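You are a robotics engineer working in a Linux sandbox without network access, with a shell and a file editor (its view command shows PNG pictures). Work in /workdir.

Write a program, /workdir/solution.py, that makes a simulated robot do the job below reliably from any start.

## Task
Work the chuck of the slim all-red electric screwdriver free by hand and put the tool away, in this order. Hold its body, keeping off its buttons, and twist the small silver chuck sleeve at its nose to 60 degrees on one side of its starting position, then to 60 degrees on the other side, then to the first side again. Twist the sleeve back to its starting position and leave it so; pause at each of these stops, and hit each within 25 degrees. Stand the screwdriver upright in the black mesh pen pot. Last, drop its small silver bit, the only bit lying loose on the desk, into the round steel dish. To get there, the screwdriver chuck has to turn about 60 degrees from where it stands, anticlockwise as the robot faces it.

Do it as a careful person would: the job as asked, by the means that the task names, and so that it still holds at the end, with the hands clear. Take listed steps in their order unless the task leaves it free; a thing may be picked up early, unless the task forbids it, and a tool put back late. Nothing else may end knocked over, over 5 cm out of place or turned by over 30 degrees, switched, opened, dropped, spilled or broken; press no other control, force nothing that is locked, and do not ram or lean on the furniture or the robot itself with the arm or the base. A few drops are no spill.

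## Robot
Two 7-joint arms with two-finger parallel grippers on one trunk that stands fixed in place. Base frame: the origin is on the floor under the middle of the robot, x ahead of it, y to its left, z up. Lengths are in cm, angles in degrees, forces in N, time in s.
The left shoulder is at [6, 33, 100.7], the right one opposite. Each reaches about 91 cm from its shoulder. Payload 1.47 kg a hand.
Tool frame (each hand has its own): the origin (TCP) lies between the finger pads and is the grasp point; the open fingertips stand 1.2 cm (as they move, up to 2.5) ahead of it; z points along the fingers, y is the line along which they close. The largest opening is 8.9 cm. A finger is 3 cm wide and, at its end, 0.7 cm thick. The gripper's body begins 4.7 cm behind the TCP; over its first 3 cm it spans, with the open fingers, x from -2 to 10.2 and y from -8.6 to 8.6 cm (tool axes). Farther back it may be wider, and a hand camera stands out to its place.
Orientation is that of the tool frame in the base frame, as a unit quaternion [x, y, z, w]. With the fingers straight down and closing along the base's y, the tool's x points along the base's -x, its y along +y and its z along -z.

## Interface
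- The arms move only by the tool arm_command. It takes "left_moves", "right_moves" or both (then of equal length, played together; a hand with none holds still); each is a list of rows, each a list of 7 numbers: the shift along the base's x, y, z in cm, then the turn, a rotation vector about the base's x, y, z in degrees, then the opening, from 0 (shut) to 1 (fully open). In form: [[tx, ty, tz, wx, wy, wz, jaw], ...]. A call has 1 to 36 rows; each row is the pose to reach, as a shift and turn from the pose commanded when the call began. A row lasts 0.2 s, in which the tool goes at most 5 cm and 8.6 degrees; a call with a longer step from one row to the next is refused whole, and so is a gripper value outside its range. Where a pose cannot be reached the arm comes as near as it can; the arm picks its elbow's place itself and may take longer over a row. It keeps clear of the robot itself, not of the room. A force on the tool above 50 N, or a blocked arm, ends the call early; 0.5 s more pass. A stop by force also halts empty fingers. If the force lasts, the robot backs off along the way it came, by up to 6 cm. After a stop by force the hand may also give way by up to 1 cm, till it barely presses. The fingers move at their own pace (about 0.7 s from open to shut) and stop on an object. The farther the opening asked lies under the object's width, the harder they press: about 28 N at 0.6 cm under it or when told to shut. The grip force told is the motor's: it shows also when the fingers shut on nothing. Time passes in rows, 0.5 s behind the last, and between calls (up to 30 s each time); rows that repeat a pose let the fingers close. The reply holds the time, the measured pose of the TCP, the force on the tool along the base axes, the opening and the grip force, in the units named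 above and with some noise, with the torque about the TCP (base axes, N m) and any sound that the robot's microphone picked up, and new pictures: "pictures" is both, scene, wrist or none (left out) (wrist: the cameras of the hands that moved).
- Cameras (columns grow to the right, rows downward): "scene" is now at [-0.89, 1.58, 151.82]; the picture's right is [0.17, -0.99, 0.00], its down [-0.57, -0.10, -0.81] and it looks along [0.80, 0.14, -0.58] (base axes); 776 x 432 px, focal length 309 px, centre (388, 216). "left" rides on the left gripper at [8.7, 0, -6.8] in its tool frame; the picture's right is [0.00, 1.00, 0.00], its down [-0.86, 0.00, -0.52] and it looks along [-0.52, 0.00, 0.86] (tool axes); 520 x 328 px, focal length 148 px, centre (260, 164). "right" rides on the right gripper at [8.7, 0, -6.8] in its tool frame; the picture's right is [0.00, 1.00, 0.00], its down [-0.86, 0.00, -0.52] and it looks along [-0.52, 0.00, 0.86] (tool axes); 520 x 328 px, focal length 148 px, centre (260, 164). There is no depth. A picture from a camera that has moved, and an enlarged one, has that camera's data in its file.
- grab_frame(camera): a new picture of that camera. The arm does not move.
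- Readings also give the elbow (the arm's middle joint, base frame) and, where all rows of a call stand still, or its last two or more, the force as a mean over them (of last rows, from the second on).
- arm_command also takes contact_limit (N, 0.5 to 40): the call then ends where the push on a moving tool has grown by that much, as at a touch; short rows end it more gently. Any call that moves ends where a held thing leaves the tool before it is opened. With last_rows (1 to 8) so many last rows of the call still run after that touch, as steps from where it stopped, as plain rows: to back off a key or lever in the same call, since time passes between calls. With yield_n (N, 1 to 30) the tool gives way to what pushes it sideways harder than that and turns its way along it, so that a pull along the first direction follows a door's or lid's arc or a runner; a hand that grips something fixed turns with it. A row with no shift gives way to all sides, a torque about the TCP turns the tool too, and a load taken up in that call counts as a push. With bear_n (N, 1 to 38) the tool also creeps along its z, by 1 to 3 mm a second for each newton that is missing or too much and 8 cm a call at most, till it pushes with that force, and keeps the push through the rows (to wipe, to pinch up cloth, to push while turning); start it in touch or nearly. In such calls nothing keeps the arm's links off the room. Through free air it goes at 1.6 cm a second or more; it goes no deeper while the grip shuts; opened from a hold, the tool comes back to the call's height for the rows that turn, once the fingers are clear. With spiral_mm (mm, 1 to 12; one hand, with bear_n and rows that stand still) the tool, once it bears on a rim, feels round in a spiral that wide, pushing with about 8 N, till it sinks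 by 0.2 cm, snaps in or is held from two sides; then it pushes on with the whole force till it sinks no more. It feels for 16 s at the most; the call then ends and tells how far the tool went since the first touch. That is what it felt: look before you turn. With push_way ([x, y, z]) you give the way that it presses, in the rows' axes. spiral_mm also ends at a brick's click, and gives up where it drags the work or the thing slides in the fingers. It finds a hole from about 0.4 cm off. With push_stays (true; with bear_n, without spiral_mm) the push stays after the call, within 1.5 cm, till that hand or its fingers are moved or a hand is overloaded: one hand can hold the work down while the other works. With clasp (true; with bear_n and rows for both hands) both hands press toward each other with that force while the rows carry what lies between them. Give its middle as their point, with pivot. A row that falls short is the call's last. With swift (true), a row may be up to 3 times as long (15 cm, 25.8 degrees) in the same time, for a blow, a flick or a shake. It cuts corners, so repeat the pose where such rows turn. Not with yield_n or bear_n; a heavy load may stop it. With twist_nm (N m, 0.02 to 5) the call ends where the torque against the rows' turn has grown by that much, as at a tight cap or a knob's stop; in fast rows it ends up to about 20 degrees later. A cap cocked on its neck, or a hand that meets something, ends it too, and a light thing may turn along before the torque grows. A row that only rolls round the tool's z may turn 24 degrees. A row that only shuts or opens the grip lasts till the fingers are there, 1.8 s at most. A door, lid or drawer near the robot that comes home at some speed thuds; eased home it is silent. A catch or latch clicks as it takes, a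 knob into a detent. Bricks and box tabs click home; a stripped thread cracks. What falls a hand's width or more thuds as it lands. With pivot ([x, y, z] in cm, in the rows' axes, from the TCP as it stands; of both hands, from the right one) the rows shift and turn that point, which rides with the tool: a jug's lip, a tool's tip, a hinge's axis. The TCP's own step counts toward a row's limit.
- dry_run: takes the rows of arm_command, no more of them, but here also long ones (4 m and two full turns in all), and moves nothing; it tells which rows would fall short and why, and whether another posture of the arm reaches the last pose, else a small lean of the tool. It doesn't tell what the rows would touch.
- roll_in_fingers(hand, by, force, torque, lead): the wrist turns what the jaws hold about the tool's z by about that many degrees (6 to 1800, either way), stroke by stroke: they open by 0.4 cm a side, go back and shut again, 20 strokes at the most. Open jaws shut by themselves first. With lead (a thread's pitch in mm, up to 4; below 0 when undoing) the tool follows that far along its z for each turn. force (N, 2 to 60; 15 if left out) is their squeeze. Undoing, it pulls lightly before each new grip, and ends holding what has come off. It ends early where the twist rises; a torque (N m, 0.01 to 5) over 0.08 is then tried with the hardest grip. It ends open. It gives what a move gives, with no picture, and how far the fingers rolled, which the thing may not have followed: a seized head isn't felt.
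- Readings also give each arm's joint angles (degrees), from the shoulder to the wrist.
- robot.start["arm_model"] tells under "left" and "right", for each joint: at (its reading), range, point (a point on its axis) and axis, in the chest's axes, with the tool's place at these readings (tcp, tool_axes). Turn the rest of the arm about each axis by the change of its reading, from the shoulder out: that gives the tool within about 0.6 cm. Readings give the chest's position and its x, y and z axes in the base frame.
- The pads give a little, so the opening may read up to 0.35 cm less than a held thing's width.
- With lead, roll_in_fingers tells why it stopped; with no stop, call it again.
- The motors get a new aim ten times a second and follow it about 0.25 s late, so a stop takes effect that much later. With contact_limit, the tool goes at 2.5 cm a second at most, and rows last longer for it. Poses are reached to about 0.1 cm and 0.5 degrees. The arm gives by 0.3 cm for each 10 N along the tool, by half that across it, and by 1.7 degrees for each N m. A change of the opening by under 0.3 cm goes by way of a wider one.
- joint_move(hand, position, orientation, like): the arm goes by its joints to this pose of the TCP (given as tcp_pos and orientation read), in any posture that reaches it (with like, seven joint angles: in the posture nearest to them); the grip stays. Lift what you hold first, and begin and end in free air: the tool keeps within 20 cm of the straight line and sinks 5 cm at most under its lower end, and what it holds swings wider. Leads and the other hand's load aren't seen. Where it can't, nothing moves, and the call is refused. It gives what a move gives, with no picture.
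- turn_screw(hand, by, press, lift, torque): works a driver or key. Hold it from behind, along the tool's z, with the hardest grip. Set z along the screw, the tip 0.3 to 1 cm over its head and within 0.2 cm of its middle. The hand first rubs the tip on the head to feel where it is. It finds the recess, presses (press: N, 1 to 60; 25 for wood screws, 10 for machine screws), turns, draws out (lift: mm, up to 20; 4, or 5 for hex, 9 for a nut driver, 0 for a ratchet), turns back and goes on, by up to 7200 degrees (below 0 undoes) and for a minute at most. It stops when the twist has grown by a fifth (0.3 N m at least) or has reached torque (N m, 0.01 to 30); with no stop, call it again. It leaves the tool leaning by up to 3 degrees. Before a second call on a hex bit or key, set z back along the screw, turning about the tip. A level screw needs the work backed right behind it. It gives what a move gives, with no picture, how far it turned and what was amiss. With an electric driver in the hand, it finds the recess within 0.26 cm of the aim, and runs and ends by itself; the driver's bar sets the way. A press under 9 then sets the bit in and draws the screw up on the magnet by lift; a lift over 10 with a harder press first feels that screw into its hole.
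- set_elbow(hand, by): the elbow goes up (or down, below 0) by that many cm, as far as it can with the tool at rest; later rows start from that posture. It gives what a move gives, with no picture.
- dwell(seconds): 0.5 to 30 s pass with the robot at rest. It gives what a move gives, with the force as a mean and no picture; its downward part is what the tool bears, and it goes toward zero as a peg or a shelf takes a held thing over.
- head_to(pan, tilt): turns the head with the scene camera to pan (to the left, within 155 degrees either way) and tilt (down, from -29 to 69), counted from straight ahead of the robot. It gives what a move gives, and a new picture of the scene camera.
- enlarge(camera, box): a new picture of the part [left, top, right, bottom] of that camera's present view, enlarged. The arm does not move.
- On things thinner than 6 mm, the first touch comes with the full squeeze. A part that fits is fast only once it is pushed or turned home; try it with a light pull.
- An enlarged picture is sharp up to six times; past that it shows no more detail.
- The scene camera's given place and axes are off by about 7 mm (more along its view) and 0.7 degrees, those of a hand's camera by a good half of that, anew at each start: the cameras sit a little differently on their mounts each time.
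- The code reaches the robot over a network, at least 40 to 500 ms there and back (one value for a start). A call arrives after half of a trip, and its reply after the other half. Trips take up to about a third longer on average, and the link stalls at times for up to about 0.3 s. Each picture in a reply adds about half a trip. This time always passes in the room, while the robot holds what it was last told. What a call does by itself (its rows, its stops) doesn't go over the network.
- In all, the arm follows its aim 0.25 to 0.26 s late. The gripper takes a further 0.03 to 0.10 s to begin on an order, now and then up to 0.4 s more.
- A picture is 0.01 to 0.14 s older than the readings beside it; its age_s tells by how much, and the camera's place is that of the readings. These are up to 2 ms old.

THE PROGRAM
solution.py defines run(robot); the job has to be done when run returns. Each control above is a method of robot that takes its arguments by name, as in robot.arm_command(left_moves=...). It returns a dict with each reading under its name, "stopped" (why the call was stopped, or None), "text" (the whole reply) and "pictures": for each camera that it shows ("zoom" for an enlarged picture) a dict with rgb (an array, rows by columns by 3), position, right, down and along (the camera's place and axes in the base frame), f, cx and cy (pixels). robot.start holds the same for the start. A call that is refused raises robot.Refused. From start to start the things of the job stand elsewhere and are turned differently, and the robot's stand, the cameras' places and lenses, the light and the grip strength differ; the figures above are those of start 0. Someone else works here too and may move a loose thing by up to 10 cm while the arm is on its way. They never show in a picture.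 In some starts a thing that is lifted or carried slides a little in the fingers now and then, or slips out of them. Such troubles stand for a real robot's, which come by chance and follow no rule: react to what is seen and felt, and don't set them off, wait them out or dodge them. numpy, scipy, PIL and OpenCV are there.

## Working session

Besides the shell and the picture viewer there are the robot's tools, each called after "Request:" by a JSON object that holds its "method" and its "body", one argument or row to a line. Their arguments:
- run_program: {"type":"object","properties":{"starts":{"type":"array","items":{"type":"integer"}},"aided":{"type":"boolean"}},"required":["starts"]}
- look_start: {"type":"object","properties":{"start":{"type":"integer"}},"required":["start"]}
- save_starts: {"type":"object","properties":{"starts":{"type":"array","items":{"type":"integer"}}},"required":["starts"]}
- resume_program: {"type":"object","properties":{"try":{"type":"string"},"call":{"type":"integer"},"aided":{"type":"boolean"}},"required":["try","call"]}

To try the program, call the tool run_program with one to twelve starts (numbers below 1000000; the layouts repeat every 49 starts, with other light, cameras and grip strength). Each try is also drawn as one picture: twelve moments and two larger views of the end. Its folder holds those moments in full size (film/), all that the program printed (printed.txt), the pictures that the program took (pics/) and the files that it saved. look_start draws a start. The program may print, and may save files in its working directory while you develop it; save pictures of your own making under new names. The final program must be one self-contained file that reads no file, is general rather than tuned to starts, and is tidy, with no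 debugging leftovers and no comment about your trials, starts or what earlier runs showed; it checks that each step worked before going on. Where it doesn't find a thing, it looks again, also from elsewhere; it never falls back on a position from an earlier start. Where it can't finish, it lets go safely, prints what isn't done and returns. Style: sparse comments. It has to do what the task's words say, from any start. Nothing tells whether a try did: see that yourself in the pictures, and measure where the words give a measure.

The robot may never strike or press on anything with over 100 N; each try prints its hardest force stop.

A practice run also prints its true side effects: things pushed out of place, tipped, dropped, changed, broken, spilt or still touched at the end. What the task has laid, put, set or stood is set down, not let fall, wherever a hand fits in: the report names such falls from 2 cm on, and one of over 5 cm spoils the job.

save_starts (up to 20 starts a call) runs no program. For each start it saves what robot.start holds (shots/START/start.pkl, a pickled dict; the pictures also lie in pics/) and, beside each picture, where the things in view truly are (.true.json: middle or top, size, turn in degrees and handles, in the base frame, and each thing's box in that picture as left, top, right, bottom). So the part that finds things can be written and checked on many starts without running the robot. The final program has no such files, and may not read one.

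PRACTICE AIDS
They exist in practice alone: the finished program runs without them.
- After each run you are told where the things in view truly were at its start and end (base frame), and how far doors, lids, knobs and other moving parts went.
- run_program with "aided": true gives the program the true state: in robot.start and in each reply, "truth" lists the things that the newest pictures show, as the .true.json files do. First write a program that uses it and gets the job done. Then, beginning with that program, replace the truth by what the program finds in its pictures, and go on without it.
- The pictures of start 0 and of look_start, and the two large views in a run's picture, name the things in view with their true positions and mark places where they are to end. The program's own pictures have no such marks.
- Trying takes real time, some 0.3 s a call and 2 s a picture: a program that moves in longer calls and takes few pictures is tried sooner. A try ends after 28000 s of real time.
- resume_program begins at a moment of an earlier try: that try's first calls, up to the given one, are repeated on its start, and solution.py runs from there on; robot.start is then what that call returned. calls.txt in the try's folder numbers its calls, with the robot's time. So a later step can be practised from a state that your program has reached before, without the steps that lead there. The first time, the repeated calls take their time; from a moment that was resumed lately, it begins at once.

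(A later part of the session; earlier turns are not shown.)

Request:
{"method": "run_program", "body": {
  "starts": [122,123,124,125,126,127,128,129,130,131,132,133]
}}

```text
start 122: the program ran to its end; ended at 188 s after 148 calls; force stops 0; side effects: none; picture: runs/036_start122/film.png
truly, at the start (base frame, cm): red electric screwdriver middle [61.4, 1.6, 75.9], turned -117.0 degrees; pen pot top [53.1, -14.3, 75.4], turned 10.0 degrees; dish top [58.9, 38.0, 76.4], turned 137.0 degrees; pen pot middle [53.1, -14.3, 79.9], turned 10.0 degrees; steel parts dish middle [58.9, 38.0, 77.1], turned 137.0 degrees
truly, at the end (base frame, cm): red electric screwdriver middle [52.3, -13.4, 83.6], turned -24.0 degrees; pen pot top [53.1, -14.3, 75.4], turned 10.0 degrees; fitted cross bit middle [58.9, 37.9, 76.6], turned -61.0 degrees; dish top [58.9, 38.0, 76.4], turned 137.0 degrees
truly, parts that move: screwdriver chuck turns from 0 (shut) to 360 (open) degrees: 0 at the start, -60.4 to 59.3 on the way, -0.4 at the end; screwdriver tighten button slides from 0 (shut) to 1 (open) mm: -0 at the start, -0 to -0 on the way, -0 at the end; screwdriver loosen button slides from 0 (shut) to 1 (open) mm: -0 at the start, -0 to -0 on the way, -0 at the end; keyboard second alt key slides from 0 (shut) to 3 (open) mm: -0 at the start, -0 to -0 on the way, -0 at the end; keyboard fn key slides from 0 (shut) to 3 (open) mm: -0 at the start, -0 to -0 on the way, -0 at the end; keyboard right arrow key slides from 0 (shut) to 3 (open) mm: -0 at the start, -0 to -0 on the way, -0 at the end; keyboard down arrow key slides from 0 (shut) to 3 (open) mm: -0 at the start, -0 to -0 on the way, -0 at the end; keyboard left arrow key slides from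 0 (shut) to 3 (open) mm: -0 at the start, -0 to -0 on the way, -0 at the end
The chuck is worked free, the screwdriver stands in the pot and the bit lies in the dish.

start 123: the program ran to its end; ended at 178 s after 150 calls; force stops 0; side effects: none; picture: runs/036_start123/film.png
truly, at the start (base frame, cm): red electric screwdriver middle [45.0, 1.0, 75.9], turned 107.0 degrees; pen pot top [54.8, -19.6, 75.4], turned -68.0 degrees; dish top [58.7, 47.9, 76.4], turned 145.0 degrees; pen pot middle [54.8, -19.6, 79.9], turned -68.0 degrees; steel parts dish middle [58.7, 47.9, 77.1], turned 145.0 degrees; black adapter plug middle [74.5, -10.6, 75.4], turned -160.0 degrees; drive adapter cable middle [70.7, 38.3, 75.5]; marker pen middle [72.5, -26.0, 75.9], turned -84.0 degrees; keyboard alt key middle [76.6, 41.4, 77.1], slid to -0.0 (shut 0.0, open 0.3); keyboard space key middle [76.5, 34.3, 77.1], slid to -0.0 (shut 0.0, open 0.3); keyboard sys key middle [76.6, 43.8, 77.1], slid to -0.0 (shut 0.0, open 0.3); keyboard control key middle [76.6, 46.2, 77.1], slid to -0.0 (shut 0.0, open 0.3); keyboard second alt key middle [76.5, 27.4, 77.1], slid to -0.0 (shut 0.0, open 0.3); keyboard shift key middle [78.5, 45.2, 77.2], slid to -0.0 (shut 0.0, open 0.3)
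truly, at the end (base frame, cm): red electric screwdriver middle [55.2, -20.7, 83.6], turned -63.0 degrees; pen pot top [54.8, -19.6, 75.4], turned -68.0 degrees; fitted cross bit middle [58.9, 47.6, 76.6], turned -61.0 degrees; dish top [58.7, 47.9, 76.4], turned 145.0 degrees; steel parts dish middle [58.7, 47.9, 77.1], turned 145.0 degrees
truly, parts that move: keyboard alt key slides from 0 (shut) to 3 (open) mm: -0 at the start, -0 to -0 on the way, -0 at the end; keyboard space key slides from 0 (shut) to 3 (open) mm: -0 at the start, -0 to -0 on the way, -0 at the end; keyboard sys key slides from 0 (shut) to 3 (open) mm: -0 at the start, -0 to -0 on the way, -0 at the end; keyboard control key slides from 0 (shut) to 3 (open) mm: -0 at the start, -0 to -0 on the way, -0 at the end; keyboard second alt key slides from 0 (shut) to 3 (open) mm: -0 at the start, -0 to -0 on the way, -0 at the end; keyboard shift key slides from 0 (shut) to 3 (open) mm: -0 at the start, -0 to -0 on the way, -0 at the end; keyboard c key slides from 0 (shut) to 3 (open) mm: -0 at the start, -0 to -0 on the way, -0 at the end; keyboard v key slides from 0 (shut) to 3 (open) mm: -0 at the start, -0 to -0 on the way, -0 at the end
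The chuck is worked free, the screwdriver stands in the pot and the bit lies in the dish.

start 124: the program ran to its end; ended at 290 s after 190 calls; force stops 0; side effects: none; picture: runs/036_start124/film.png
truly, at the start (base frame, cm): red electric screwdriver middle [53.6, -8.0, 75.9], turned -120.0 degrees; pen pot top [53.0, -23.8, 75.4], turned -59.0 degrees; dish top [54.9, 32.3, 76.4], turned -3.0 degrees; steel parts dish middle [54.9, 32.3, 77.1], turned -3.0 degrees; pen pot middle [53.0, -23.8, 79.9], turned -59.0 degrees
truly, at the end (base frame, cm): red electric screwdriver middle [54.1, -24.0, 83.6], turned -23.0 degrees; pen pot top [53.0, -23.8, 75.4], turned -59.0 degrees; fitted cross bit middle [55.0, 32.3, 76.6], turned -62.0 degrees; dish top [54.9, 32.3, 76.4], turned -2.0 degrees
truly, parts that move: screwdriver chuck turns from 0 (shut) to 360 (open) degrees: 0 at the start, -59.8 to 59.8 on the way, 0 at the end; screwdriver tighten button slides from 0 (shut) to 1 (open) mm: -0 at the start, -0 to -0 on the way, -0 at the end; screwdriver loosen button slides from 0 (shut) to 1 (open) mm: -0 at the start, -0 to -0 on the way, -0 at the end; keyboard second shift key slides from 0 (shut) to 3 (open) mm: -0 at the start, -0 to -0 on the way, -0 at the end; keyboard enter key slides from 0 (shut) to 3 (open) mm: -0 at the start, -0 to -0 on the way, -0 at the end; keyboard space key slides from 0 (shut) to 3 (open) mm: -0 at the start, -0 to -0 on the way, -0 at the end; keyboard backspace key slides from 0 (shut) to 3 (open) mm: -0 at the start, -0 to -0 on the way, -0 at the end; keyboard right arrow key slides from 0 (shut) to 3 (open) mm: -0 at the start, -0 to -0 on the way, -0 at the end
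Setback: the right arm was stopped (right hand): the held thing left the tool; the commanded pose is now the measured one.
The chuck is worked free, the screwdriver stands in the pot and the bit lies in the dish.

start 125: the program ran to its end; ended at 231 s after 187 calls; force stops 0; side effects: none; picture: runs/036_start125/film.png
truly, at the start (base frame, cm): red electric screwdriver middle [56.7, 1.4, 75.9], turned -158.0 degrees; pen pot top [52.6, -8.8, 75.4], turned 73.0 degrees; dish top [57.5, 24.8, 76.4], turned 97.0 degrees; pen pot middle [52.6, -8.8, 79.9], turned 73.0 degrees; steel parts dish middle [57.5, 24.8, 77.1], turned 97.0 degrees
truly, at the end (base frame, cm): red electric screwdriver middle [54.1, -9.0, 83.6], turned -68.0 degrees; pen pot top [52.6, -8.8, 75.4], turned 73.0 degrees; fitted cross bit middle [57.6, 25.1, 76.6], turned -91.0 degrees; dish top [57.5, 24.8, 76.4], turned 97.0 degrees
truly, parts that move: screwdriver chuck turns from 0 (shut) to 360 (open) degrees: 0 at the start, -59.7 to 60.4 on the way, 0.7 at the end; screwdriver loosen button slides from 0 (shut) to 1 (open) mm: -0 at the start, -0 to -0 on the way, -0 at the end; screwdriver tighten button slides from 0 (shut) to 1 (open) mm: -0 at the start, -0 to -0 on the way, -0 at the end; keyboard enter key slides from 0 (shut) to 3 (open) mm: -0 at the start, -0 to -0 on the way, -0 at the end; keyboard space key slides from 0 (shut) to 3 (open) mm: -0 at the start, -0 to -0 on the way, -0 at the end; keyboard right arrow key slides from 0 (shut) to 3 (open) mm: -0 at the start, -0 to -0 on the way, -0 at the end; keyboard down arrow key slides from 0 (shut) to 3 (open) mm: -0 at the start, -0 to -0 on the way, -0 at the end; keyboard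 left arrow key slides from 0 (shut) to 3 (open) mm: -0 at the start, -0 to -0 on the way, -0 at the end
The chuck is worked free, the screwdriver stands in the pot and the bit lies in the dish.

start 126: the program ran to its end; ended at 180 s after 155 calls; force stops 0; side effects: none; picture: runs/036_start126/film.png
truly, at the start (base frame, cm): red electric screwdriver middle [69.3, 2.1, 75.9], turned 120.0 degrees; pen pot top [62.7, -15.8, 75.4], turned -86.0 degrees; dish top [61.3, 36.5, 76.4], turned 141.0 degrees; pen pot middle [62.7, -15.8, 79.9], turned -86.0 degrees; steel parts dish middle [61.3, 36.5, 77.1], turned 141.0 degrees
truly, at the end (base frame, cm): red electric screwdriver middle [63.7, -15.9, 83.6], turned -26.0 degrees; pen pot top [62.7, -15.8, 75.4], turned -86.0 degrees; fitted cross bit middle [61.4, 36.3, 76.6], turned -62.0 degrees; dish top [61.3, 36.5, 76.4], turned 141.0 degrees
truly, parts that move: screwdriver chuck turns from 0 (shut) to 360 (open) degrees: 0 at the start, -59.8 to 60.1 on the way, 0.2 at the end; keyboard right arrow key slides from 0 (shut) to 3 (open) mm: -0 at the start, -0 to -0 on the way, -0 at the end; keyboard down arrow key slides from 0 (shut) to 3 (open) mm: -0 at the start, -0 to -0 on the way, -0 at the end; keyboard page down key slides from 0 (shut) to 3 (open) mm: -0 at the start, -0 to -0 on the way, -0 at the end; keyboard left arrow key slides from 0 (shut) to 3 (open) mm: -0 at the start, -0 to -0 on the way, -0 at the end; keyboard up arrow key slides from 0 (shut) to 3 (open) mm: -0 at the start, -0 to -0 on the way, -0 at the end; keyboard page up key slides from 0 (shut) to 3 (open) mm: -0 at the start, -0 to -0 on the way, -0 at the end; mouse menu button slides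 from 0 (shut) to 1 (open) mm: -0 at the start, -0 to -0 on the way, -0 at the end
The chuck is worked free, the screwdriver stands in the pot and the bit lies in the dish.

start 127: the program ran to its end; ended at 242 s after 157 calls; force stops 0; side effects: none; picture: runs/036_start127/film.png
truly, at the start (base frame, cm): red electric screwdriver middle [45.3, -0.4, 75.9], turned 128.0 degrees; screwdriver chuck middle [39.9, 6.5, 75.9], turned to 0.0 degrees (shut 0.0, open 360.0); pen pot top [61.7, -16.7, 75.4], turned 102.0 degrees; dish top [58.2, 47.8, 76.4], turned -173.0 degrees; steel parts dish middle [58.2, 47.8, 77.1], turned -173.0 degrees; pen pot middle [61.7, -16.7, 79.9], turned 102.0 degrees; drive adapter cable middle [70.7, 43.3, 75.5]; keyboard second alt key middle [76.5, 32.4, 77.1], slid to -0.0 (shut 0.0, open 0.3); keyboard space key middle [76.5, 39.3, 77.1], slid to -0.0 (shut 0.0, open 0.3); keyboard fn key middle [76.5, 30.5, 77.1], slid to -0.0 (shut 0.0, open 0.3); keyboard second control key middle [76.4, 28.6, 77.1], slid to -0.0 (shut 0.0, open 0.3); keyboard left arrow key middle [76.4, 26.6, 77.1], slid to -0.0 (shut 0.0, open 0.3); keyboard m key middle [78.4, 35.7, 77.2], slid to -0.0 (shut 0.0, open 0.3); keyboard n key middle [78.4, 37.6, 77.2], slid to -0.0 (shut 0.0, open 0.3); keyboard full stop key middle [78.4, 31.9, 77.2], slid to -0.0 (shut 0.0, open 0.3); keyboard down arrow key middle [76.4, 24.7, 77.1], slid to -0.0 (shut 0.0, open 0.3)
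truly, at the end (base frame, cm): red electric screwdriver middle [62.2, -17.4, 83.6], turned -40.0 degrees; screwdriver chuck middle [62.2, -17.4, 92.3], turned to 0.1 degrees (shut 0.0, open 360.0); pen pot top [61.7, -16.7, 75.4], turned 102.0 degrees; fitted cross bit middle [58.4, 47.7, 76.6], turned -61.0 degrees; dish top [58.2, 47.8, 76.4], turned -173.0 degrees; steel parts dish middle [58.2, 47.8, 77.1], turned -173.0 degrees
truly, parts that move: screwdriver chuck turns from 0 (shut) to 360 (open) degrees: 0 at the start, -60.2 to 60.2 on the way, 0.1 at the end; keyboard second alt key slides from 0 (shut) to 3 (open) mm: -0 at the start, -0 to -0 on the way, -0 at the end; keyboard space key slides from 0 (shut) to 3 (open) mm: -0 at the start, -0 to -0 on the way, -0 at the end; keyboard fn key slides from 0 (shut) to 3 (open) mm: -0 at the start, -0 to -0 on the way, -0 at the end; keyboard second control key slides from 0 (shut) to 3 (open) mm: -0 at the start, -0 to -0 on the way, -0 at the end; keyboard left arrow key slides from 0 (shut) to 3 (open) mm: -0 at the start, -0 to -0 on the way, -0 at the end; keyboard m key slides from 0 (shut) to 3 (open) mm: -0 at the start, -0 to -0 on the way, -0 at the end; keyboard n key slides from 0 (shut) to 3 (open) mm: -0 at the start, -0 to -0 on the way, -0 at the end
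The chuck is worked free, the screwdriver stands in the pot and the bit lies in the dish.

start 128: the program ran to its end; ended at 182 s after 151 calls; force stops 0; side effects: none; picture: runs/036_start128/film.png
truly, at the start (base frame, cm): red electric screwdriver middle [63.4, -18.5, 75.9], turned -178.0 degrees; pen pot top [50.0, -33.7, 75.4], turned -114.0 degrees; dish top [52.9, 23.5, 76.4], turned -135.0 degrees; pen pot middle [50.0, -33.7, 79.9], turned -114.0 degrees; steel parts dish middle [52.9, 23.5, 77.1], turned -135.0 degrees; marker pen middle [72.5, -31.0, 75.9], turned -84.0 degrees; black adapter plug middle [74.5, -15.6, 75.4], turned -160.0 degrees
truly, at the end (base frame, cm): red electric screwdriver middle [50.0, -34.6, 83.6], turned -115.0 degrees; pen pot top [50.0, -33.7, 75.4], turned -114.0 degrees; fitted cross bit middle [52.8, 23.4, 76.6], turned -61.0 degrees; dish top [52.9, 23.5, 76.4], turned -135.0 degrees; screwdriver tighten button middle [49.1, -34.6, 89.6], slid to -0.0 (shut 0.0, open 0.1); screwdriver loosen button middle [49.1, -34.6, 88.0], slid to -0.0 (shut 0.0, open 0.1); pen pot middle [50.0, -33.7, 79.9], turned -114.0 degrees
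truly, parts that move: screwdriver loosen button slides from 0 (shut) to 1 (open) mm: -0 at the start, -0 to -0 on the way, -0 at the end; screwdriver chuck turns from 0 (shut) to 360 (open) degrees: 0 at the start, -59.8 to 59.9 on the way, 0 at the end; screwdriver tighten button slides from 0 (shut) to 1 (open) mm: -0 at the start, -0 to -0 on the way, -0 at the end; mouse menu button slides from 0 (shut) to 1 (open) mm: -0 at the start, -0 to -0 on the way, -0 at the end; mouse main button slides from 0 (shut) to 1 (open) mm: -0 at the start, -0 to -0 on the way, -0 at the end; keyboard right arrow key slides from 0 (shut) to 3 (open) mm: -0 at the start, -0 to -0 on the way, -0 at the end; mouse wheel turns from 0 (shut) to 360 (open) degrees: 0 at the start, 0 to 0 on the way, 0 at the end; keyboard page down key slides from 0 (shut) to 3 (open) mm: -0 at the start, -0 to -0 on the way, -0 at the end
The chuck is worked free, the screwdriver stands in the pot and the bit lies in the dish.

start 129: the program ran to its end; ended at 189 s after 156 calls; force stops 0; side effects: none; picture: runs/036_start129/film.png
truly, at the start (base frame, cm): red electric screwdriver middle [63.2, -0.2, 75.9], turned -123.0 degrees; pen pot top [56.4, -18.9, 75.4], turned -42.0 degrees; dish top [48.3, 29.8, 76.4], turned 128.0 degrees; steel parts dish middle [48.3, 29.8, 77.1], turned 128.0 degrees; pen pot middle [56.4, -18.9, 79.9], turned -42.0 degrees; drive adapter cable middle [70.7, 38.3, 75.5]
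truly, at the end (base frame, cm): red electric screwdriver middle [57.2, -19.5, 83.6], turned -120.0 degrees; pen pot top [56.4, -18.9, 75.4], turned -42.0 degrees; fitted cross bit middle [48.9, 29.8, 76.6], turned -61.0 degrees; dish top [48.3, 29.8, 76.4], turned 128.0 degrees; steel parts dish middle [48.3, 29.8, 77.1], turned 128.0 degrees
truly, parts that move: screwdriver loosen button slides from 0 (shut) to 1 (open) mm: -0 at the start, -0 to -0 on the way, -0 at the end; keyboard down arrow key slides from 0 (shut) to 3 (open) mm: -0 at the start, -0 to -0 on the way, -0 at the end; keyboard left arrow key slides from 0 (shut) to 3 (open) mm: -0 at the start, -0 to -0 on the way, -0 at the end; keyboard right arrow key slides from 0 (shut) to 3 (open) mm: -0 at the start, -0 to -0 on the way, -0 at the end; keyboard second control key slides from 0 (shut) to 3 (open) mm: -0 at the start, -0 to -0 on the way, -0 at the end; keyboard fn key slides from 0 (shut) to 3 (open) mm: -0 at the start, -0 to -0 on the way, -0 at the end; keyboard second alt key slides from 0 (shut) to 3 (open) mm: -0 at the start, -0 to -0 on the way, -0 at the end; screwdriver chuck turns from 0 (shut) to 360 (open) degrees: 0 at the start, -59.9 to 59.8 on the way, 0.2 at the end
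The chuck is worked free, the screwdriver stands in the pot and the bit lies in the dish.

start 130: the program ran to its end; ended at 221 s after 185 calls; force stops 0; side effects: none; picture: runs/036_start130/film.png
truly, at the start (base frame, cm): red electric screwdriver middle [60.1, 11.5, 75.9], turned -169.0 degrees; pen pot top [60.7, -18.2, 75.4], turned -56.0 degrees; dish top [49.4, 44.8, 76.4], turned 33.0 degrees; steel parts dish middle [49.4, 44.8, 77.1], turned 33.0 degrees; pen pot middle [60.7, -18.2, 79.9], turned -56.0 degrees; drive adapter cable middle [70.7, 38.3, 75.5]; keyboard alt key middle [76.6, 41.4, 77.1], slid to -0.0 (shut 0.0, open 0.3); keyboard space key middle [76.5, 34.3, 77.1], slid to -0.0 (shut 0.0, open 0.3); keyboard shift key middle [78.5, 45.2, 77.2], slid to -0.0 (shut 0.0, open 0.3)
truly, at the end (base frame, cm): red electric screwdriver middle [61.7, -18.5, 83.6], turned -131.0 degrees; pen pot top [60.7, -18.2, 75.4], turned -56.0 degrees; fitted cross bit middle [49.8, 44.5, 76.6], turned -61.0 degrees; dish top [49.4, 44.8, 76.4], turned 33.0 degrees; steel parts dish middle [49.4, 44.8, 77.1], turned 33.0 degrees
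truly, parts that move: keyboard alt key slides from 0 (shut) to 3 (open) mm: -0 at the start, -0 to -0 on the way, -0 at the end; keyboard space key slides from 0 (shut) to 3 (open) mm: -0 at the start, -0 to -0 on the way, -0 at the end; keyboard shift key slides from 0 (shut) to 3 (open) mm: -0 at the start, -0 to -0 on the way, -0 at the end; keyboard sys key slides from 0 (shut) to 3 (open) mm: -0 at the start, -0 to -0 on the way, -0 at the end; keyboard control key slides from 0 (shut) to 3 (open) mm: -0 at the start, -0 to -0 on the way, -0 at the end; keyboard z key slides from 0 (shut) to 3 (open) mm: -0 at the start, -0 to -0 on the way, -0 at the end; keyboard x key slides from 0 (shut) to 3 (open) mm: -0 at the start, -0 to -0 on the way, -0 at the end; keyboard c key slides from 0 (shut) to 3 (open) mm: -0 at the start, -0 to -0 on the way, -0 at the end
Setback: the screwdriver slipped out.
The chuck is worked free, the screwdriver stands in the pot and the bit lies in the dish.

start 131: the program ran to its end; ended at 392 s after 270 calls; force stops 0; side effects: none; picture: runs/036_start131/film.png
truly, at the start (base frame, cm): red electric screwdriver middle [55.6, 17.7, 75.9], turned 172.0 degrees; pen pot top [67.4, -3.2, 75.4], turned -74.0 degrees; dish top [63.6, 48.5, 76.4], turned 73.0 degrees; pen pot middle [67.4, -3.2, 79.9], turned -74.0 degrees; steel parts dish middle [63.6, 48.5, 77.1], turned 73.0 degrees; black adapter plug middle [79.5, -5.6, 75.4], turned -160.0 degrees; drive adapter cable middle [75.7, 43.3, 75.5]; marker pen middle [77.5, -21.0, 75.9], turned -84.0 degrees; keyboard space key middle [81.5, 39.3, 77.1], slid to -0.0 (shut 0.0, open 0.3); keyboard second alt key middle [81.5, 32.4, 77.1], slid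 to -0.0 (shut 0.0, open 0.3); keyboard alt key middle [81.6, 46.4, 77.1], slid to -0.0 (shut 0.0, open 0.3); keyboard fn key middle [81.5, 30.5, 77.1], slid to -0.0 (shut 0.0, open 0.3); keyboard sys key middle [81.6, 48.8, 77.1], slid to -0.0 (shut 0.0, open 0.3); keyboard control key middle [81.6, 51.2, 77.1], slid to -0.0 (shut 0.0, open 0.3)
truly, at the end (base frame, cm): red electric screwdriver middle [67.4, -2.2, 83.6], turned 112.0 degrees; pen pot top [67.4, -3.2, 75.4], turned -74.0 degrees; fitted cross bit middle [63.6, 48.4, 76.6], turned -61.0 degrees; dish top [63.6, 48.5, 76.4], turned 73.0 degrees
truly, parts that move: keyboard space key slides from 0 (shut) to 3 (open) mm: -0 at the start, -0 to -0 on the way, -0 at the end; keyboard second alt key slides from 0 (shut) to 3 (open) mm: -0 at the start, -0 to -0 on the way, -0 at the end; keyboard alt key slides from 0 (shut) to 3 (open) mm: -0 at the start, -0 to -0 on the way, -0 at the end; keyboard fn key slides from 0 (shut) to 3 (open) mm: -0 at the start, -0 to -0 on the way, -0 at the end; keyboard sys key slides from 0 (shut) to 3 (open) mm: -0 at the start, -0 to -0 on the way, -0 at the end; keyboard control key slides from 0 (shut) to 3 (open) mm: -0 at the start, -0 to -0 on the way, -0 at the end; keyboard second control key slides from 0 (shut) to 3 (open) mm: -0 at the start, -0 to -0 on the way, -0 at the end; keyboard b key slides from 0 (shut) to 3 (open) mm: -0 at the start, -0 to -0 on the way, -0 at the end
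Setback: the screwdriver slid in the fingers.
Setback: the left arm was stopped (left hand): the held thing left the tool; the commanded pose is now the measured one.
Setback: the right arm was stopped (right hand): the held thing left the tool; the commanded pose is now the measured one.
The chuck is worked free, the screwdriver stands in the pot and the bit lies in the dish.

start 132: the program ran to its end; ended at 210 s after 176 calls; force stops 0; side effects: none; picture: runs/036_start132/film.png
truly, at the start (base frame, cm): red electric screwdriver middle [68.8, 3.8, 75.9], turned -152.0 degrees; pen pot top [59.9, -30.9, 75.4], turned 130.0 degrees; dish top [65.0, 42.1, 76.4], turned 13.0 degrees; pen pot middle [59.9, -30.9, 79.9], turned 130.0 degrees; steel parts dish middle [65.0, 42.1, 77.1], turned 13.0 degrees; drive adapter cable middle [80.7, 33.3, 75.5]
truly, at the end (base frame, cm): red electric screwdriver middle [60.2, -30.0, 83.6], turned -53.0 degrees; pen pot top [60.0, -31.0, 75.4], turned 131.0 degrees; fitted cross bit middle [65.0, 42.2, 76.6], turned 119.0 degrees; dish top [65.0, 42.1, 76.4], turned 13.0 degrees
truly, parts that move: screwdriver chuck turns from 0 (shut) to 360 (open) degrees: 0 at the start, -60.3 to 60.1 on the way, -0.1 at the end; screwdriver tighten button slides from 0 (shut) to 1 (open) mm: -0 at the start, -0 to -0 on the way, -0 at the end; screwdriver loosen button slides from 0 (shut) to 1 (open) mm: -0 at the start, -0 to -0 on the way, -0 at the end; keyboard second shift key slides from 0 (shut) to 3 (open) mm: -0 at the start, -0 to -0 on the way, -0 at the end; keyboard enter key slides from 0 (shut) to 3 (open) mm: -0 at the start, -0 to -0 on the way, -0 at the end; mouse main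 button slides from 0 (shut) to 1 (open) mm: -0 at the start, -0 to -0 on the way, -0 at the end; keyboard backspace key slides from 0 (shut) to 3 (open) mm: -0 at the start, -0 to -0 on the way, -0 at the end; keyboard space key slides from 0 (shut) to 3 (open) mm: -0 at the start, -0 to -0 on the way, -0 at the end
The chuck is worked free, the screwdriver stands in the pot and the bit lies in the dish.

start 133: the program ran to its end; ended at 184 s after 153 calls; force stops 0; side effects: none; picture: runs/036_start133/film.png
truly, at the start (base frame, cm): red electric screwdriver middle [59.5, 7.1, 75.9], turned 151.0 degrees; pen pot top [64.8, -21.2, 75.4], turned 112.0 degrees; dish top [63.0, 50.2, 76.4], turned 31.0 degrees; pen pot middle [64.8, -21.2, 79.9], turned 112.0 degrees; steel parts dish middle [63.0, 50.2, 77.1], turned 31.0 degrees; drive adapter cable middle [75.7, 38.3, 75.5]; black adapter plug middle [79.5, -10.6, 75.4], turned -160.0 degrees
truly, at the end (base frame, cm): red electric screwdriver middle [65.6, -21.5, 83.6], turned -37.0 degrees; pen pot top [64.8, -21.2, 75.4], turned 112.0 degrees; fitted cross bit middle [63.3, 50.6, 76.6], turned -62.0 degrees; dish top [63.0, 50.2, 76.4], turned 31.0 degrees
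truly, parts that move: keyboard fn key slides from 0 (shut) to 3 (open) mm: -0 at the start, -0 to -0 on the way, -0 at the end; keyboard second control key slides from 0 (shut) to 3 (open) mm: -0 at the start, -0 to -0 on the way, -0 at the end; keyboard second alt key slides from 0 (shut) to 3 (open) mm: -0 at the start, -0 to -0 on the way, -0 at the end; keyboard left arrow key slides from 0 (shut) to 3 (open) mm: -0 at the start, -0 to -0 on the way, -0 at the end; keyboard down arrow key slides from 0 (shut) to 3 (open) mm: -0 at the start, -0 to -0 on the way, -0 at the end; keyboard right arrow key slides from 0 (shut) to 3 (open) mm: -0 at the start, -0 to -0 on the way, -0 at the end; screwdriver chuck turns from 0 (shut) to 360 (open) degrees: 0 at the start, -60 to 59.8 on the way, -0.5 at the end; screwdriver tighten button slides from 0 (shut) to 1 (open) mm: -0 at the start, -0 to -0 on the way, -0 at the end
The chuck is worked free, the screwdriver stands in the pot and the bit lies in the dish.
```

```bash
cd /workdir/runs; for s in 123 124 130 131; do echo "== $s"; ls 036_start$s; cat 036_start$s/printed.txt; done; echo; grep -nE "roll|twist" 036_start131/calls.txt | head -20; head -30 036_start131/calls.txt | cut -c1-200
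```

```text
== 123
calls.txt
film
film.png
pics
printed.txt
solution.py
The chuck is worked free, the screwdriver stands in the pot and the bit lies in the dish.
== 124
calls.txt
film
film.png
pics
printed.txt
solution.py
Setback: the right arm was stopped (right hand): the held thing left the tool; the commanded pose is now the measured one.
The chuck is worked free, the screwdriver stands in the pot and the bit lies in the dish.
== 130
calls.txt
film
film.png
pics
printed.txt
solution.py
Setback: the screwdriver slipped out.
The chuck is worked free, the screwdriver stands in the pot and the bit lies in the dish.
== 131
calls.txt
film
film.png
pics
printed.txt
solution.py
Setback: the screwdriver slid in the fingers.
Setback: the left arm was stopped (left hand): the held thing left the tool; the commanded pose is now the measured one.
Setback: the right arm was stopped (right hand): the held thing left the tool; the commanded pose is now the measured one.
The chuck is worked free, the screwdriver stands in the pot and the bit lies in the dish.

1 0.2 s enlarge
2 0.9 s enlarge
3 8.2 s joint_move
4 10.7 s joint_move
5 13.0 s joint_move
6 13.3 s grab_frame
7 13.8 s enlarge
8 15.5 s head_to
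9 15.9 s grab_frame
10 16.4 s enlarge
11 19.7 s joint_move
12 19.9 s grab_frame
13 20.4 s enlarge
14 23.6 s joint_move
15 23.9 s grab_frame
16 24.4 s enlarge
17 25.9 s head_to
18 26.4 s grab_frame
19 26.9 s enlarge
20 28.4 s head_to
21 28.8 s grab_frame
22 29.3 s grab_frame
23 30.5 s enlarge
24 31.1 s grab_frame
25 32.6 s enlarge
26 33.2 s grab_frame
27 36.6 s enlarge
28 37.1 s grab_frame
29 37.6 s enlarge
30 39.0 s joint_move
```

View /workdir/runs/036_start131/film.png

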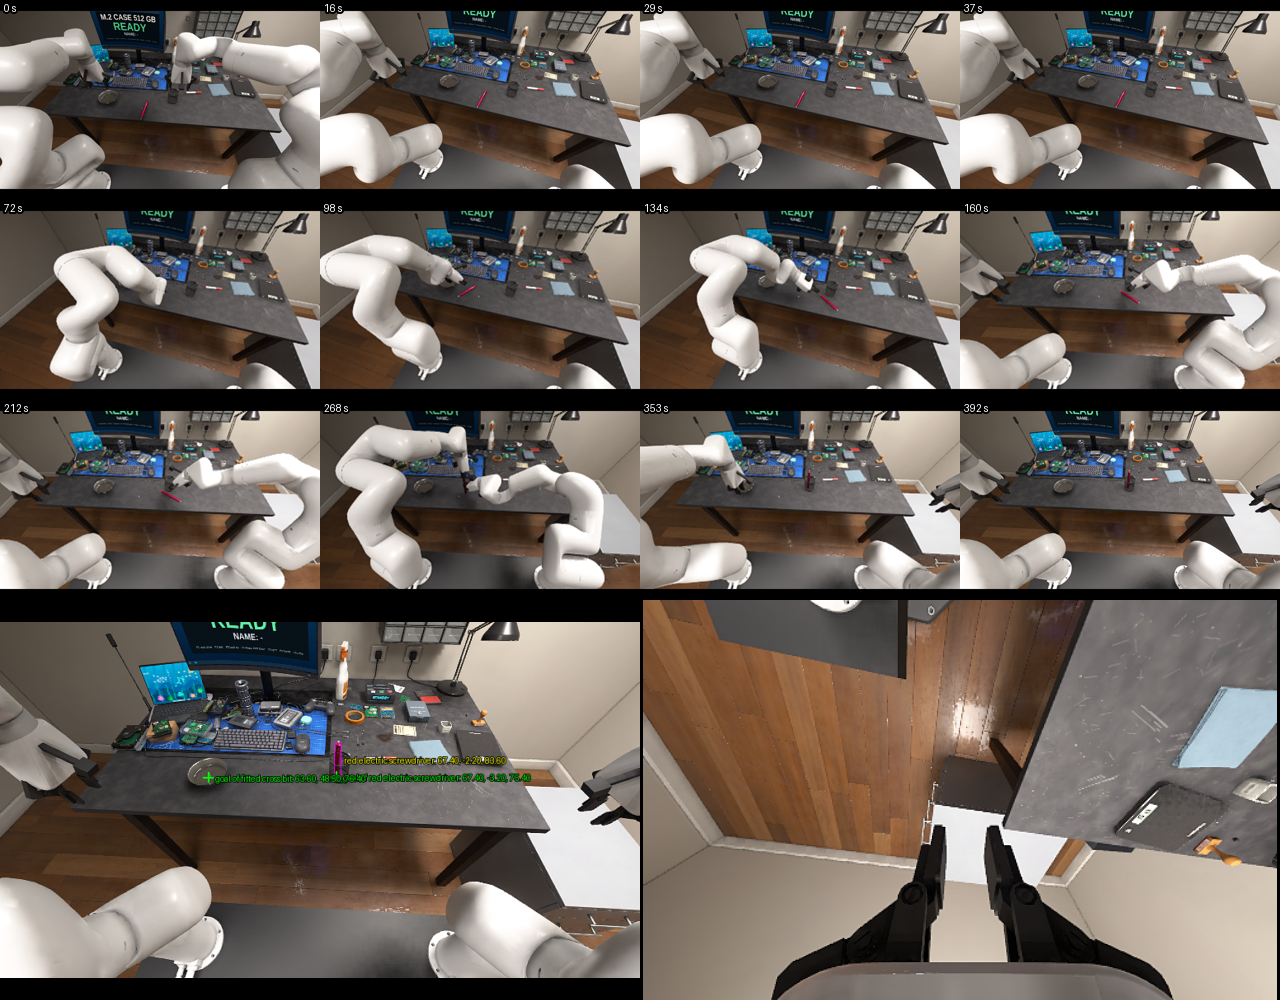

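View /workdir/runs/036_start130/film.png

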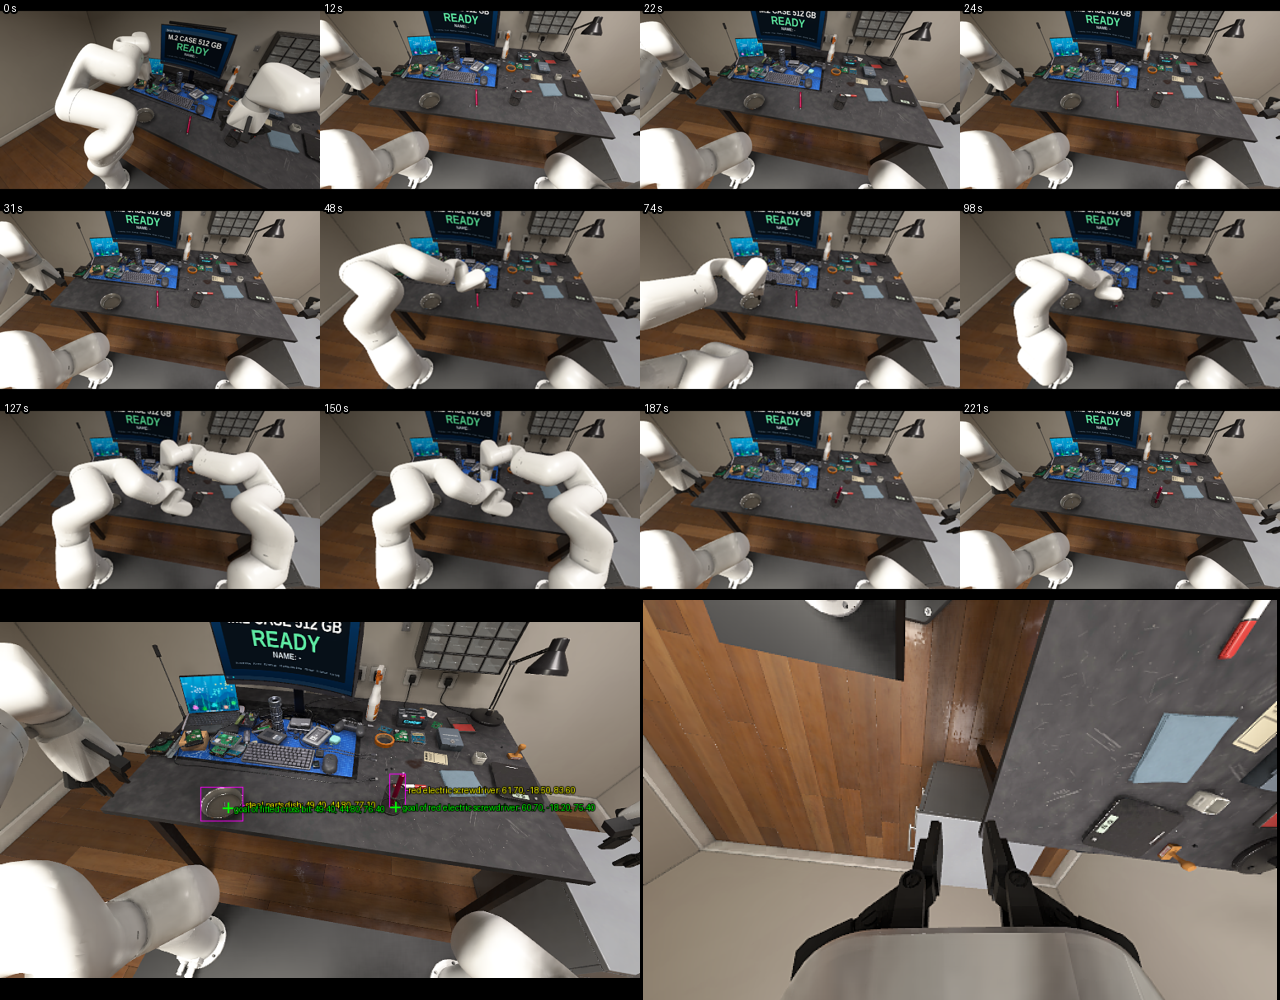

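```bash
cd /workdir; for t in 035_start114 036_start123 036_start130 036_start131; do echo "== $t"; [ -d runs/$t ] || ls -d runs/*start114; awk '{printf "%s:%s:%s ", $1,$2,$4}' runs/$t/calls.txt | tr ' ' '\n' | grep -n dwell | tr '\n' ' '; echo; tail -1 runs/$t/calls.txt; done; grep -n "def twist" -A75 solution.py | head -150
```

```text
== 035_start114
78:78:91.3:dwell 81:81:98.8:dwell 84:84:106.3:dwell 87:87:112.0:dwell 
155 199.9 s joint_move
== 036_start123
76:76:85.8:dwell 79:79:93.0:dwell 82:82:100.4:dwell 85:85:105.9:dwell 
150 177.5 s joint_move
== 036_start130
62:62:66.8:dwell 111:111:130.0:dwell 114:114:137.3:dwell 117:117:144.7:dwell 120:120:150.1:dwell 
185 221.3 s joint_move
== 036_start131
59:59:80.3:dwell 99:99:137.1:dwell 137:137:187.1:dwell 194:194:271.1:dwell 197:197:279.5:dwell 200:200:287.5:dwell 203:203:293.5:dwell 
270 392.0 s joint_move
1384:    def twist_chuck(self):
1385-        self.go_to_station()
1386-        twister = OTHER[self.holder]
1387-        middle = self.pose(twister)[1][:, 0]
1388-        driver = self.see_chuck(middle)
1389-        rot = frame(-driver.nose, turn(driver.nose, self.chuck_angle) @ middle)
1390-        self.grip(twister, 2.2)
1391-        self.settle(twister, chuck_point(driver) + 1.5 * driver.nose, rot, swing=8)
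1392-        if self.settle(twister, chuck_point(driver), rot, within=0.06, step=0.3, touch=3):
1393-            raise Setback("the fingers met something beside the chuck")
1394-        if not CHUCK_WIDTH - 0.45 < self.grip(twister, 0) < CHUCK_WIDTH + 0.2:
1395-            raise Setback("the fingers missed the chuck")
1396-        while self.stops:
1397-            self.roll_to(self.stops[0])
1398-            self.wait(2.0)
1399-            self.stops.pop(0)
1400-        self.grip(twister, 3.0)
1401-        self.nudge(twister, 6 * driver.nose)
1402-        self.park(twister)
1403-
1404-    def roll_to(self, angle):
1405-        twister = OTHER[self.holder]
1406-        before = self.pose(twister)[1]
1407-        axis, by = -before[:, 2], angle - self.chuck_angle
1408-        count = int(abs(by) / 6) + 1
1409-        rows = [[0.0] * 3 + (axis * by * (i + 1) / count).tolist() + [0.0] for i in range(count)]
1410-        reply = self.call("arm_command", **{twister + "_moves": rows})
1411-        self.chuck_angle += turn_between(before, self.pose(twister)[1]) @ axis
1412-        if reply["stopped"] or self.width(twister) < CHUCK_WIDTH - 0.45 or self.width(self.holder) < 1.2:
1413-            raise Setback("the hold was lost while twisting")
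1414-        view = self.look(twister, self.carried().box(2, CHUCK_END, 2.5))
1415-        if view.sample(red_mask(view), self.carried().at(np.linspace(2, BODY_END, 20))).sum() < 3:
1416-            raise Setback("the screwdriver doesn't show at the twisting fingers")
1417-
1418-    # Putting the screwdriver away
1419-
1420-    def go_over_pot(self):
1421-        """Carries the screwdriver to just short of the pot and finds its rim; where the pot stands."""
1422-        hand = self.holder
1423-        self.check_hold()
1424-        self.check_vessels()
1425-        pot = self.obstacles["pot"][0]
1426-        for _ in range(4):
1427-            q, cost = self.pot_postures(hand, self.held[hand], pot)
1428-            if not len(q) or not any(self.carry(q[k]) for k in np.argsort(cost + self.effort(hand, q))[:4]):
1429-                raise Setback("the pot is out of reach")
1430-            self.check_hold()
1431-            seen = self.see_vessel("pot", hand, pot, 13)
1432-            if seen is not None and np.linalg.norm(seen - pot) < 4:
1433-                return seen
1434-            pot = self.find_vessel("pot") if seen is None else seen
1435-        raise Setback("the pot doesn't show under the hand")
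1436-
1437-    def stand_in_pot(self):
1438-        hand = self.holder
1439-        pot = self.go_over_pot()
1440-        for _ in range(3):
1441-            held = self.held[hand]
1442-            rot = frame(UP, self.pose(hand)[1][:, 1]) @ frame(held.nose, np.eye(3)[1]).T
1443-            pos = pot + (POT_FLOOR + BODY_END) * UP + 1.2 * flat(rot[:, 2]) - rot @ held.middle
1444-            self.line(hand, pos + (POT_HEIGHT + 0.7) * UP, rot, step=1.5)
1445-            self.check_hold()
1446-            before, pot = pot, self.see_vessel("pot", hand, pot, 3)
1447-            if pot is None:
1448-                raise Setback("the pot is no longer under the hand")
1449-            if np.linalg.norm(pot - before) < 0.8 and held is self.held[hand]:
1450-                break
1451-        self.feel_down(hand, pos, rot)
1452-        if self.pose(hand)[0][2] > pos[2] + 1.2:
1453-            self.line(hand, pos + (POT_HEIGHT + 4) * UP, rot, step=1.0)
1454-            raise Setback("the screwdriver met something on its way into the pot")
1455-        self.grip(hand, 2.6)
1456-        self.holder, self.held[hand] = None, None
1457-        self.nudge(hand, 2 * UP - 7 * rot[:, 2], step=0.8)
1458-        self.last_seen, self.was_upright = pot, True
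1459-        self.expect_in_pot()
```

```bash
cd /workdir; cmp solution.py final_v1.py && cat > solution.py <<'EOF'
def run(robot):
    for cam in ("left", "right", "scene"):
        reply = robot.grab_frame(camera=cam)
        for thing in reply.get("truth", []):
            if "screwdriver" in str(thing):
                print(cam, str(thing)[:260])
EOF
```

```text
(no output)
```

Request:
{"method": "resume_program", "body": {
  "try": "036_start131",
  "call": 203,
  "aided": true
}}

```text
start 131: the program ran to its end; ended at 295 s after 3 calls; force stops 0; side effects: screwdriver is still touched; chuck is still touched; picture: runs/037_start131/film.png
truly, at the start (base frame, cm): red electric screwdriver middle [55.6, 17.7, 75.9], turned 172.0 degrees; pen pot top [67.4, -3.2, 75.4], turned -74.0 degrees; dish top [63.6, 48.5, 76.4], turned 73.0 degrees; pen pot middle [67.4, -3.2, 79.9], turned -74.0 degrees; steel parts dish middle [63.6, 48.5, 77.1], turned 73.0 degrees; black adapter plug middle [79.5, -5.6, 75.4], turned -160.0 degrees; drive adapter cable middle [75.7, 43.3, 75.5]; marker pen middle [77.5, -21.0, 75.9], turned -84.0 degrees; keyboard space key middle [81.5, 39.3, 77.1], slid to -0.0 (shut 0.0, open 0.3); keyboard second alt key middle [81.5, 32.4, 77.1], slid to -0.0 (shut 0.0, open 0.3); keyboard alt key middle [81.6, 46.4, 77.1], slid to -0.0 (shut 0.0, open 0.3); keyboard fn key middle [81.5, 30.5, 77.1], slid to -0.0 (shut 0.0, open 0.3); keyboard sys key middle [81.6, 48.8, 77.1], slid to -0.0 (shut 0.0, open 0.3); keyboard control key middle [81.6, 51.2, 77.1], slid to -0.0 (shut 0.0, open 0.3)
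truly, at the end (base frame, cm): red electric screwdriver middle [60.0, 15.0, 84.1], turned -2.0 degrees; screwdriver chuck middle [60.1, 15.0, 92.9], turned to 0.5 degrees (shut 0.0, open 360.0); pen pot top [67.4, -3.2, 75.4], turned -74.0 degrees; fitted cross bit middle [56.6, 20.0, 75.2], turned -90.0 degrees; dish top [63.6, 48.5, 76.4], turned 73.0 degrees; screwdriver loosen button middle [59.3, 15.5, 88.6], slid to -0.0 (shut 0.0, open 0.1); screwdriver tighten button middle [59.3, 15.5, 90.2], slid to -0.0 (shut 0.0, open 0.1); pen pot middle [67.4, -3.2, 79.9], turned -74.0 degrees; keyboard right arrow key middle [81.4, 22.9, 77.1], slid to -0.0 (shut 0.0, open 0.3); keyboard down arrow key middle [81.4, 24.8, 77.1], slid to -0.0 (shut 0.0, open 0.3); black wireless mouse middle [84.9, 13.2, 77.2], turned -86.0 degrees; keyboard page down key middle [83.3, 22.8, 77.2], slid to -0.0 (shut 0.0, open 0.3); small pocket drive middle [84.3, 19.4, 76.0], turned -76.0 degrees; keyboard left arrow key middle [81.4, 26.7, 77.1], slid to -0.0 (shut 0.0, open 0.3); keyboard up arrow key middle [83.3, 24.7, 77.2], slid to -0.0 (shut 0.0, open 0.3); keyboard second control key middle [81.4, 28.6, 77.1], slid to -0.0 (shut 0.0, open 0.3)
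truly, parts that move: keyboard space key slides from 0 (shut) to 3 (open) mm: -0 at the start, -0 to -0 on the way, -0 at the end; keyboard second alt key slides from 0 (shut) to 3 (open) mm: -0 at the start, -0 to -0 on the way, -0 at the end; keyboard alt key slides from 0 (shut) to 3 (open) mm: -0 at the start, -0 to -0 on the way, -0 at the end; keyboard fn key slides from 0 (shut) to 3 (open) mm: -0 at the start, -0 to -0 on the way, -0 at the end; keyboard sys key slides from 0 (shut) to 3 (open) mm: -0 at the start, -0 to -0 on the way, -0 at the end; keyboard control key slides from 0 (shut) to 3 (open) mm: -0 at the start, -0 to -0 on the way, -0 at the end; keyboard second shift key slides from 0 (shut) to 3 (open) mm: -0 at the start, -0 to -0 on the way, -0 at the end; keyboard enter key slides from 0 (shut) to 3 (open) mm: -0 at the start, -0 to -0 on the way, -0 at the end
left {'name': 'red electric screwdriver', 'centre': [60.0, 15.0, 84.1], 'size': [16.4, 1.8, 1.8], 'yaw': -2.0, 'tilt': 90, 'foot_top_z': [75.9, 92.4]}
left {'name': 'screwdriver chuck', 'centre': [60.1, 15.0, 92.9], 'moves': 'turns', 'axis': [0.01, 0.0, 1.0], 'pivot': [60.1, 15.0, 93.3], 'now': 0.5, 'shut_open': [0.0, 360.0]}
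right {'name': 'red electric screwdriver', 'centre': [60.0, 15.0, 84.1], 'size': [16.4, 1.8, 1.8], 'yaw': -2.0, 'tilt': 90, 'foot_top_z': [75.9, 92.4]}
right {'name': 'screwdriver chuck', 'centre': [60.1, 15.0, 92.9], 'moves': 'turns', 'axis': [0.01, 0.0, 1.0], 'pivot': [60.1, 15.0, 93.3], 'now': 0.5, 'shut_open': [0.0, 360.0]}
right {'name': 'screwdriver loosen button', 'centre': [59.3, 15.5, 88.6], 'handles': [[59.2, 15.5, 88.6]], 'moves': 'slides', 'axis': [0.87, -0.5, -0.01], 'now': -0.0, 'shut_open': [0.0, 0.1]}
right {'name': 'screwdriver tighten button', 'centre': [59.3, 15.4, 90.2], 'handles': [[59.2, 15.5, 90.2]], 'moves': 'slides', 'axis': [0.87, -0.5, -0.01], 'now': -0.0, 'shut_open': [0.0, 0.1]}
scene {'name': 'red electric screwdriver', 'centre': [60.0, 15.0, 84.1], 'size': [16.4, 1.8, 1.8], 'yaw': -2.0, 'tilt': 90, 'foot_top_z': [75.9, 92.4]}
scene {'name': 'screwdriver chuck', 'centre': [60.1, 15.0, 92.9], 'moves': 'turns', 'axis': [0.01, 0.0, 1.0], 'pivot': [60.1, 15.0, 93.3], 'now': 0.5, 'shut_open': [0.0, 360.0]}
scene {'name': 'screwdriver loosen button', 'centre': [59.3, 15.5, 88.6], 'handles': [[59.1, 15.5, 88.6]], 'moves': 'slides', 'axis': [0.87, -0.5, -0.01], 'now': -0.0, 'shut_open': [0.0, 0.1]}
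scene {'name': 'screwdriver tighten button', 'centre': [59.3, 15.5, 90.2], 'handles': [[59.2, 15.5, 90.2]], 'moves': 'slides', 'axis': [0.87, -0.5, -0.01], 'now': -0.0, 'shut_open': [0.0, 0.1]}
```

```bash
cd /workdir; cat > solution.py <<'EOF'
def run(robot):
    seen = {}
    for cam in ("left", "right", "scene"):
        for thing in robot.grab_frame(camera=cam).get("truth", []):
            if "screwdriver" in thing["name"] and "now" in thing:
                seen[thing["name"]] = thing["now"]
    print(seen)
EOF
```

```text
(no output)
```

Request:
{"method": "resume_program", "body": {
  "try": "036_start131",
  "call": 194,
  "aided": true
}}

```text
start 131: the program ran to its end; ended at 273 s after 3 calls; force stops 0; side effects: screwdriver is still touched; chuck is still touched; picture: runs/038_start131/film.png
truly, at the start (base frame, cm): red electric screwdriver middle [55.6, 17.7, 75.9], turned 172.0 degrees; pen pot top [67.4, -3.2, 75.4], turned -74.0 degrees; dish top [63.6, 48.5, 76.4], turned 73.0 degrees; pen pot middle [67.4, -3.2, 79.9], turned -74.0 degrees; steel parts dish middle [63.6, 48.5, 77.1], turned 73.0 degrees; black adapter plug middle [79.5, -5.6, 75.4], turned -160.0 degrees; drive adapter cable middle [75.7, 43.3, 75.5]; marker pen middle [77.5, -21.0, 75.9], turned -84.0 degrees; keyboard space key middle [81.5, 39.3, 77.1], slid to -0.0 (shut 0.0, open 0.3); keyboard second alt key middle [81.5, 32.4, 77.1], slid to -0.0 (shut 0.0, open 0.3); keyboard alt key middle [81.6, 46.4, 77.1], slid to -0.0 (shut 0.0, open 0.3); keyboard fn key middle [81.5, 30.5, 77.1], slid to -0.0 (shut 0.0, open 0.3); keyboard sys key middle [81.6, 48.8, 77.1], slid to -0.0 (shut 0.0, open 0.3); keyboard control key middle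 [81.6, 51.2, 77.1], slid to -0.0 (shut 0.0, open 0.3)
truly, at the end (base frame, cm): red electric screwdriver middle [60.0, 15.0, 84.1], turned 7.0 degrees; screwdriver chuck middle [60.0, 15.0, 92.9], turned to 60.0 degrees (shut 0.0, open 360.0); fitted cross bit middle [56.6, 20.0, 75.2], turned -90.0 degrees; dish top [63.6, 48.5, 76.4], turned 73.0 degrees; screwdriver tighten button middle [59.2, 15.5, 90.1], slid to -0.0 (shut 0.0, open 0.1); pen pot middle [67.4, -3.2, 79.9], turned -74.0 degrees; keyboard right arrow key middle [81.4, 22.9, 77.1], slid to -0.0 (shut 0.0, open 0.3); keyboard down arrow key middle [81.4, 24.8, 77.1], slid to -0.0 (shut 0.0, open 0.3); black wireless mouse middle [84.9, 13.2, 77.2], turned -86.0 degrees; keyboard page down key middle [83.3, 22.8, 77.2], slid to -0.0 (shut 0.0, open 0.3); small pocket drive middle [84.3, 19.4, 76.0], turned -76.0 degrees; keyboard left arrow key middle [81.4, 26.7, 77.1], slid to -0.0 (shut 0.0, open 0.3); keyboard up arrow key middle [83.3, 24.7, 77.2], slid to -0.0 (shut 0.0, open 0.3); keyboard second control key middle [81.4, 28.6, 77.1], slid to -0.0 (shut 0.0, open 0.3); keyboard page up key middle [85.2, 22.8, 77.4], slid to -0.0 (shut 0.0, open 0.3); mouse main button middle [87.4, 14.6, 78.7], slid to -0.0 (shut 0.0, open 0.1)
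truly, parts that move: keyboard space key slides from 0 (shut) to 3 (open) mm: -0 at the start, -0 to -0 on the way, -0 at the end; keyboard second alt key slides from 0 (shut) to 3 (open) mm: -0 at the start, -0 to -0 on the way, -0 at the end; keyboard alt key slides from 0 (shut) to 3 (open) mm: -0 at the start, -0 to -0 on the way, -0 at the end; keyboard fn key slides from 0 (shut) to 3 (open) mm: -0 at the start, -0 to -0 on the way, -0 at the end; keyboard sys key slides from 0 (shut) to 3 (open) mm: -0 at the start, -0 to -0 on the way, -0 at the end; keyboard control key slides from 0 (shut) to 3 (open) mm: -0 at the start, -0 to -0 on the way, -0 at the end; keyboard second shift key slides from 0 (shut) to 3 (open) mm: -0 at the start, -0 to -0 on the way, -0 at the end; keyboard enter key slides from 0 (shut) to 3 (open) mm: -0 at the start, -0 to -0 on the way, -0 at the end
{'screwdriver chuck': 60.0, 'screwdriver tighten button': -0.0}
```

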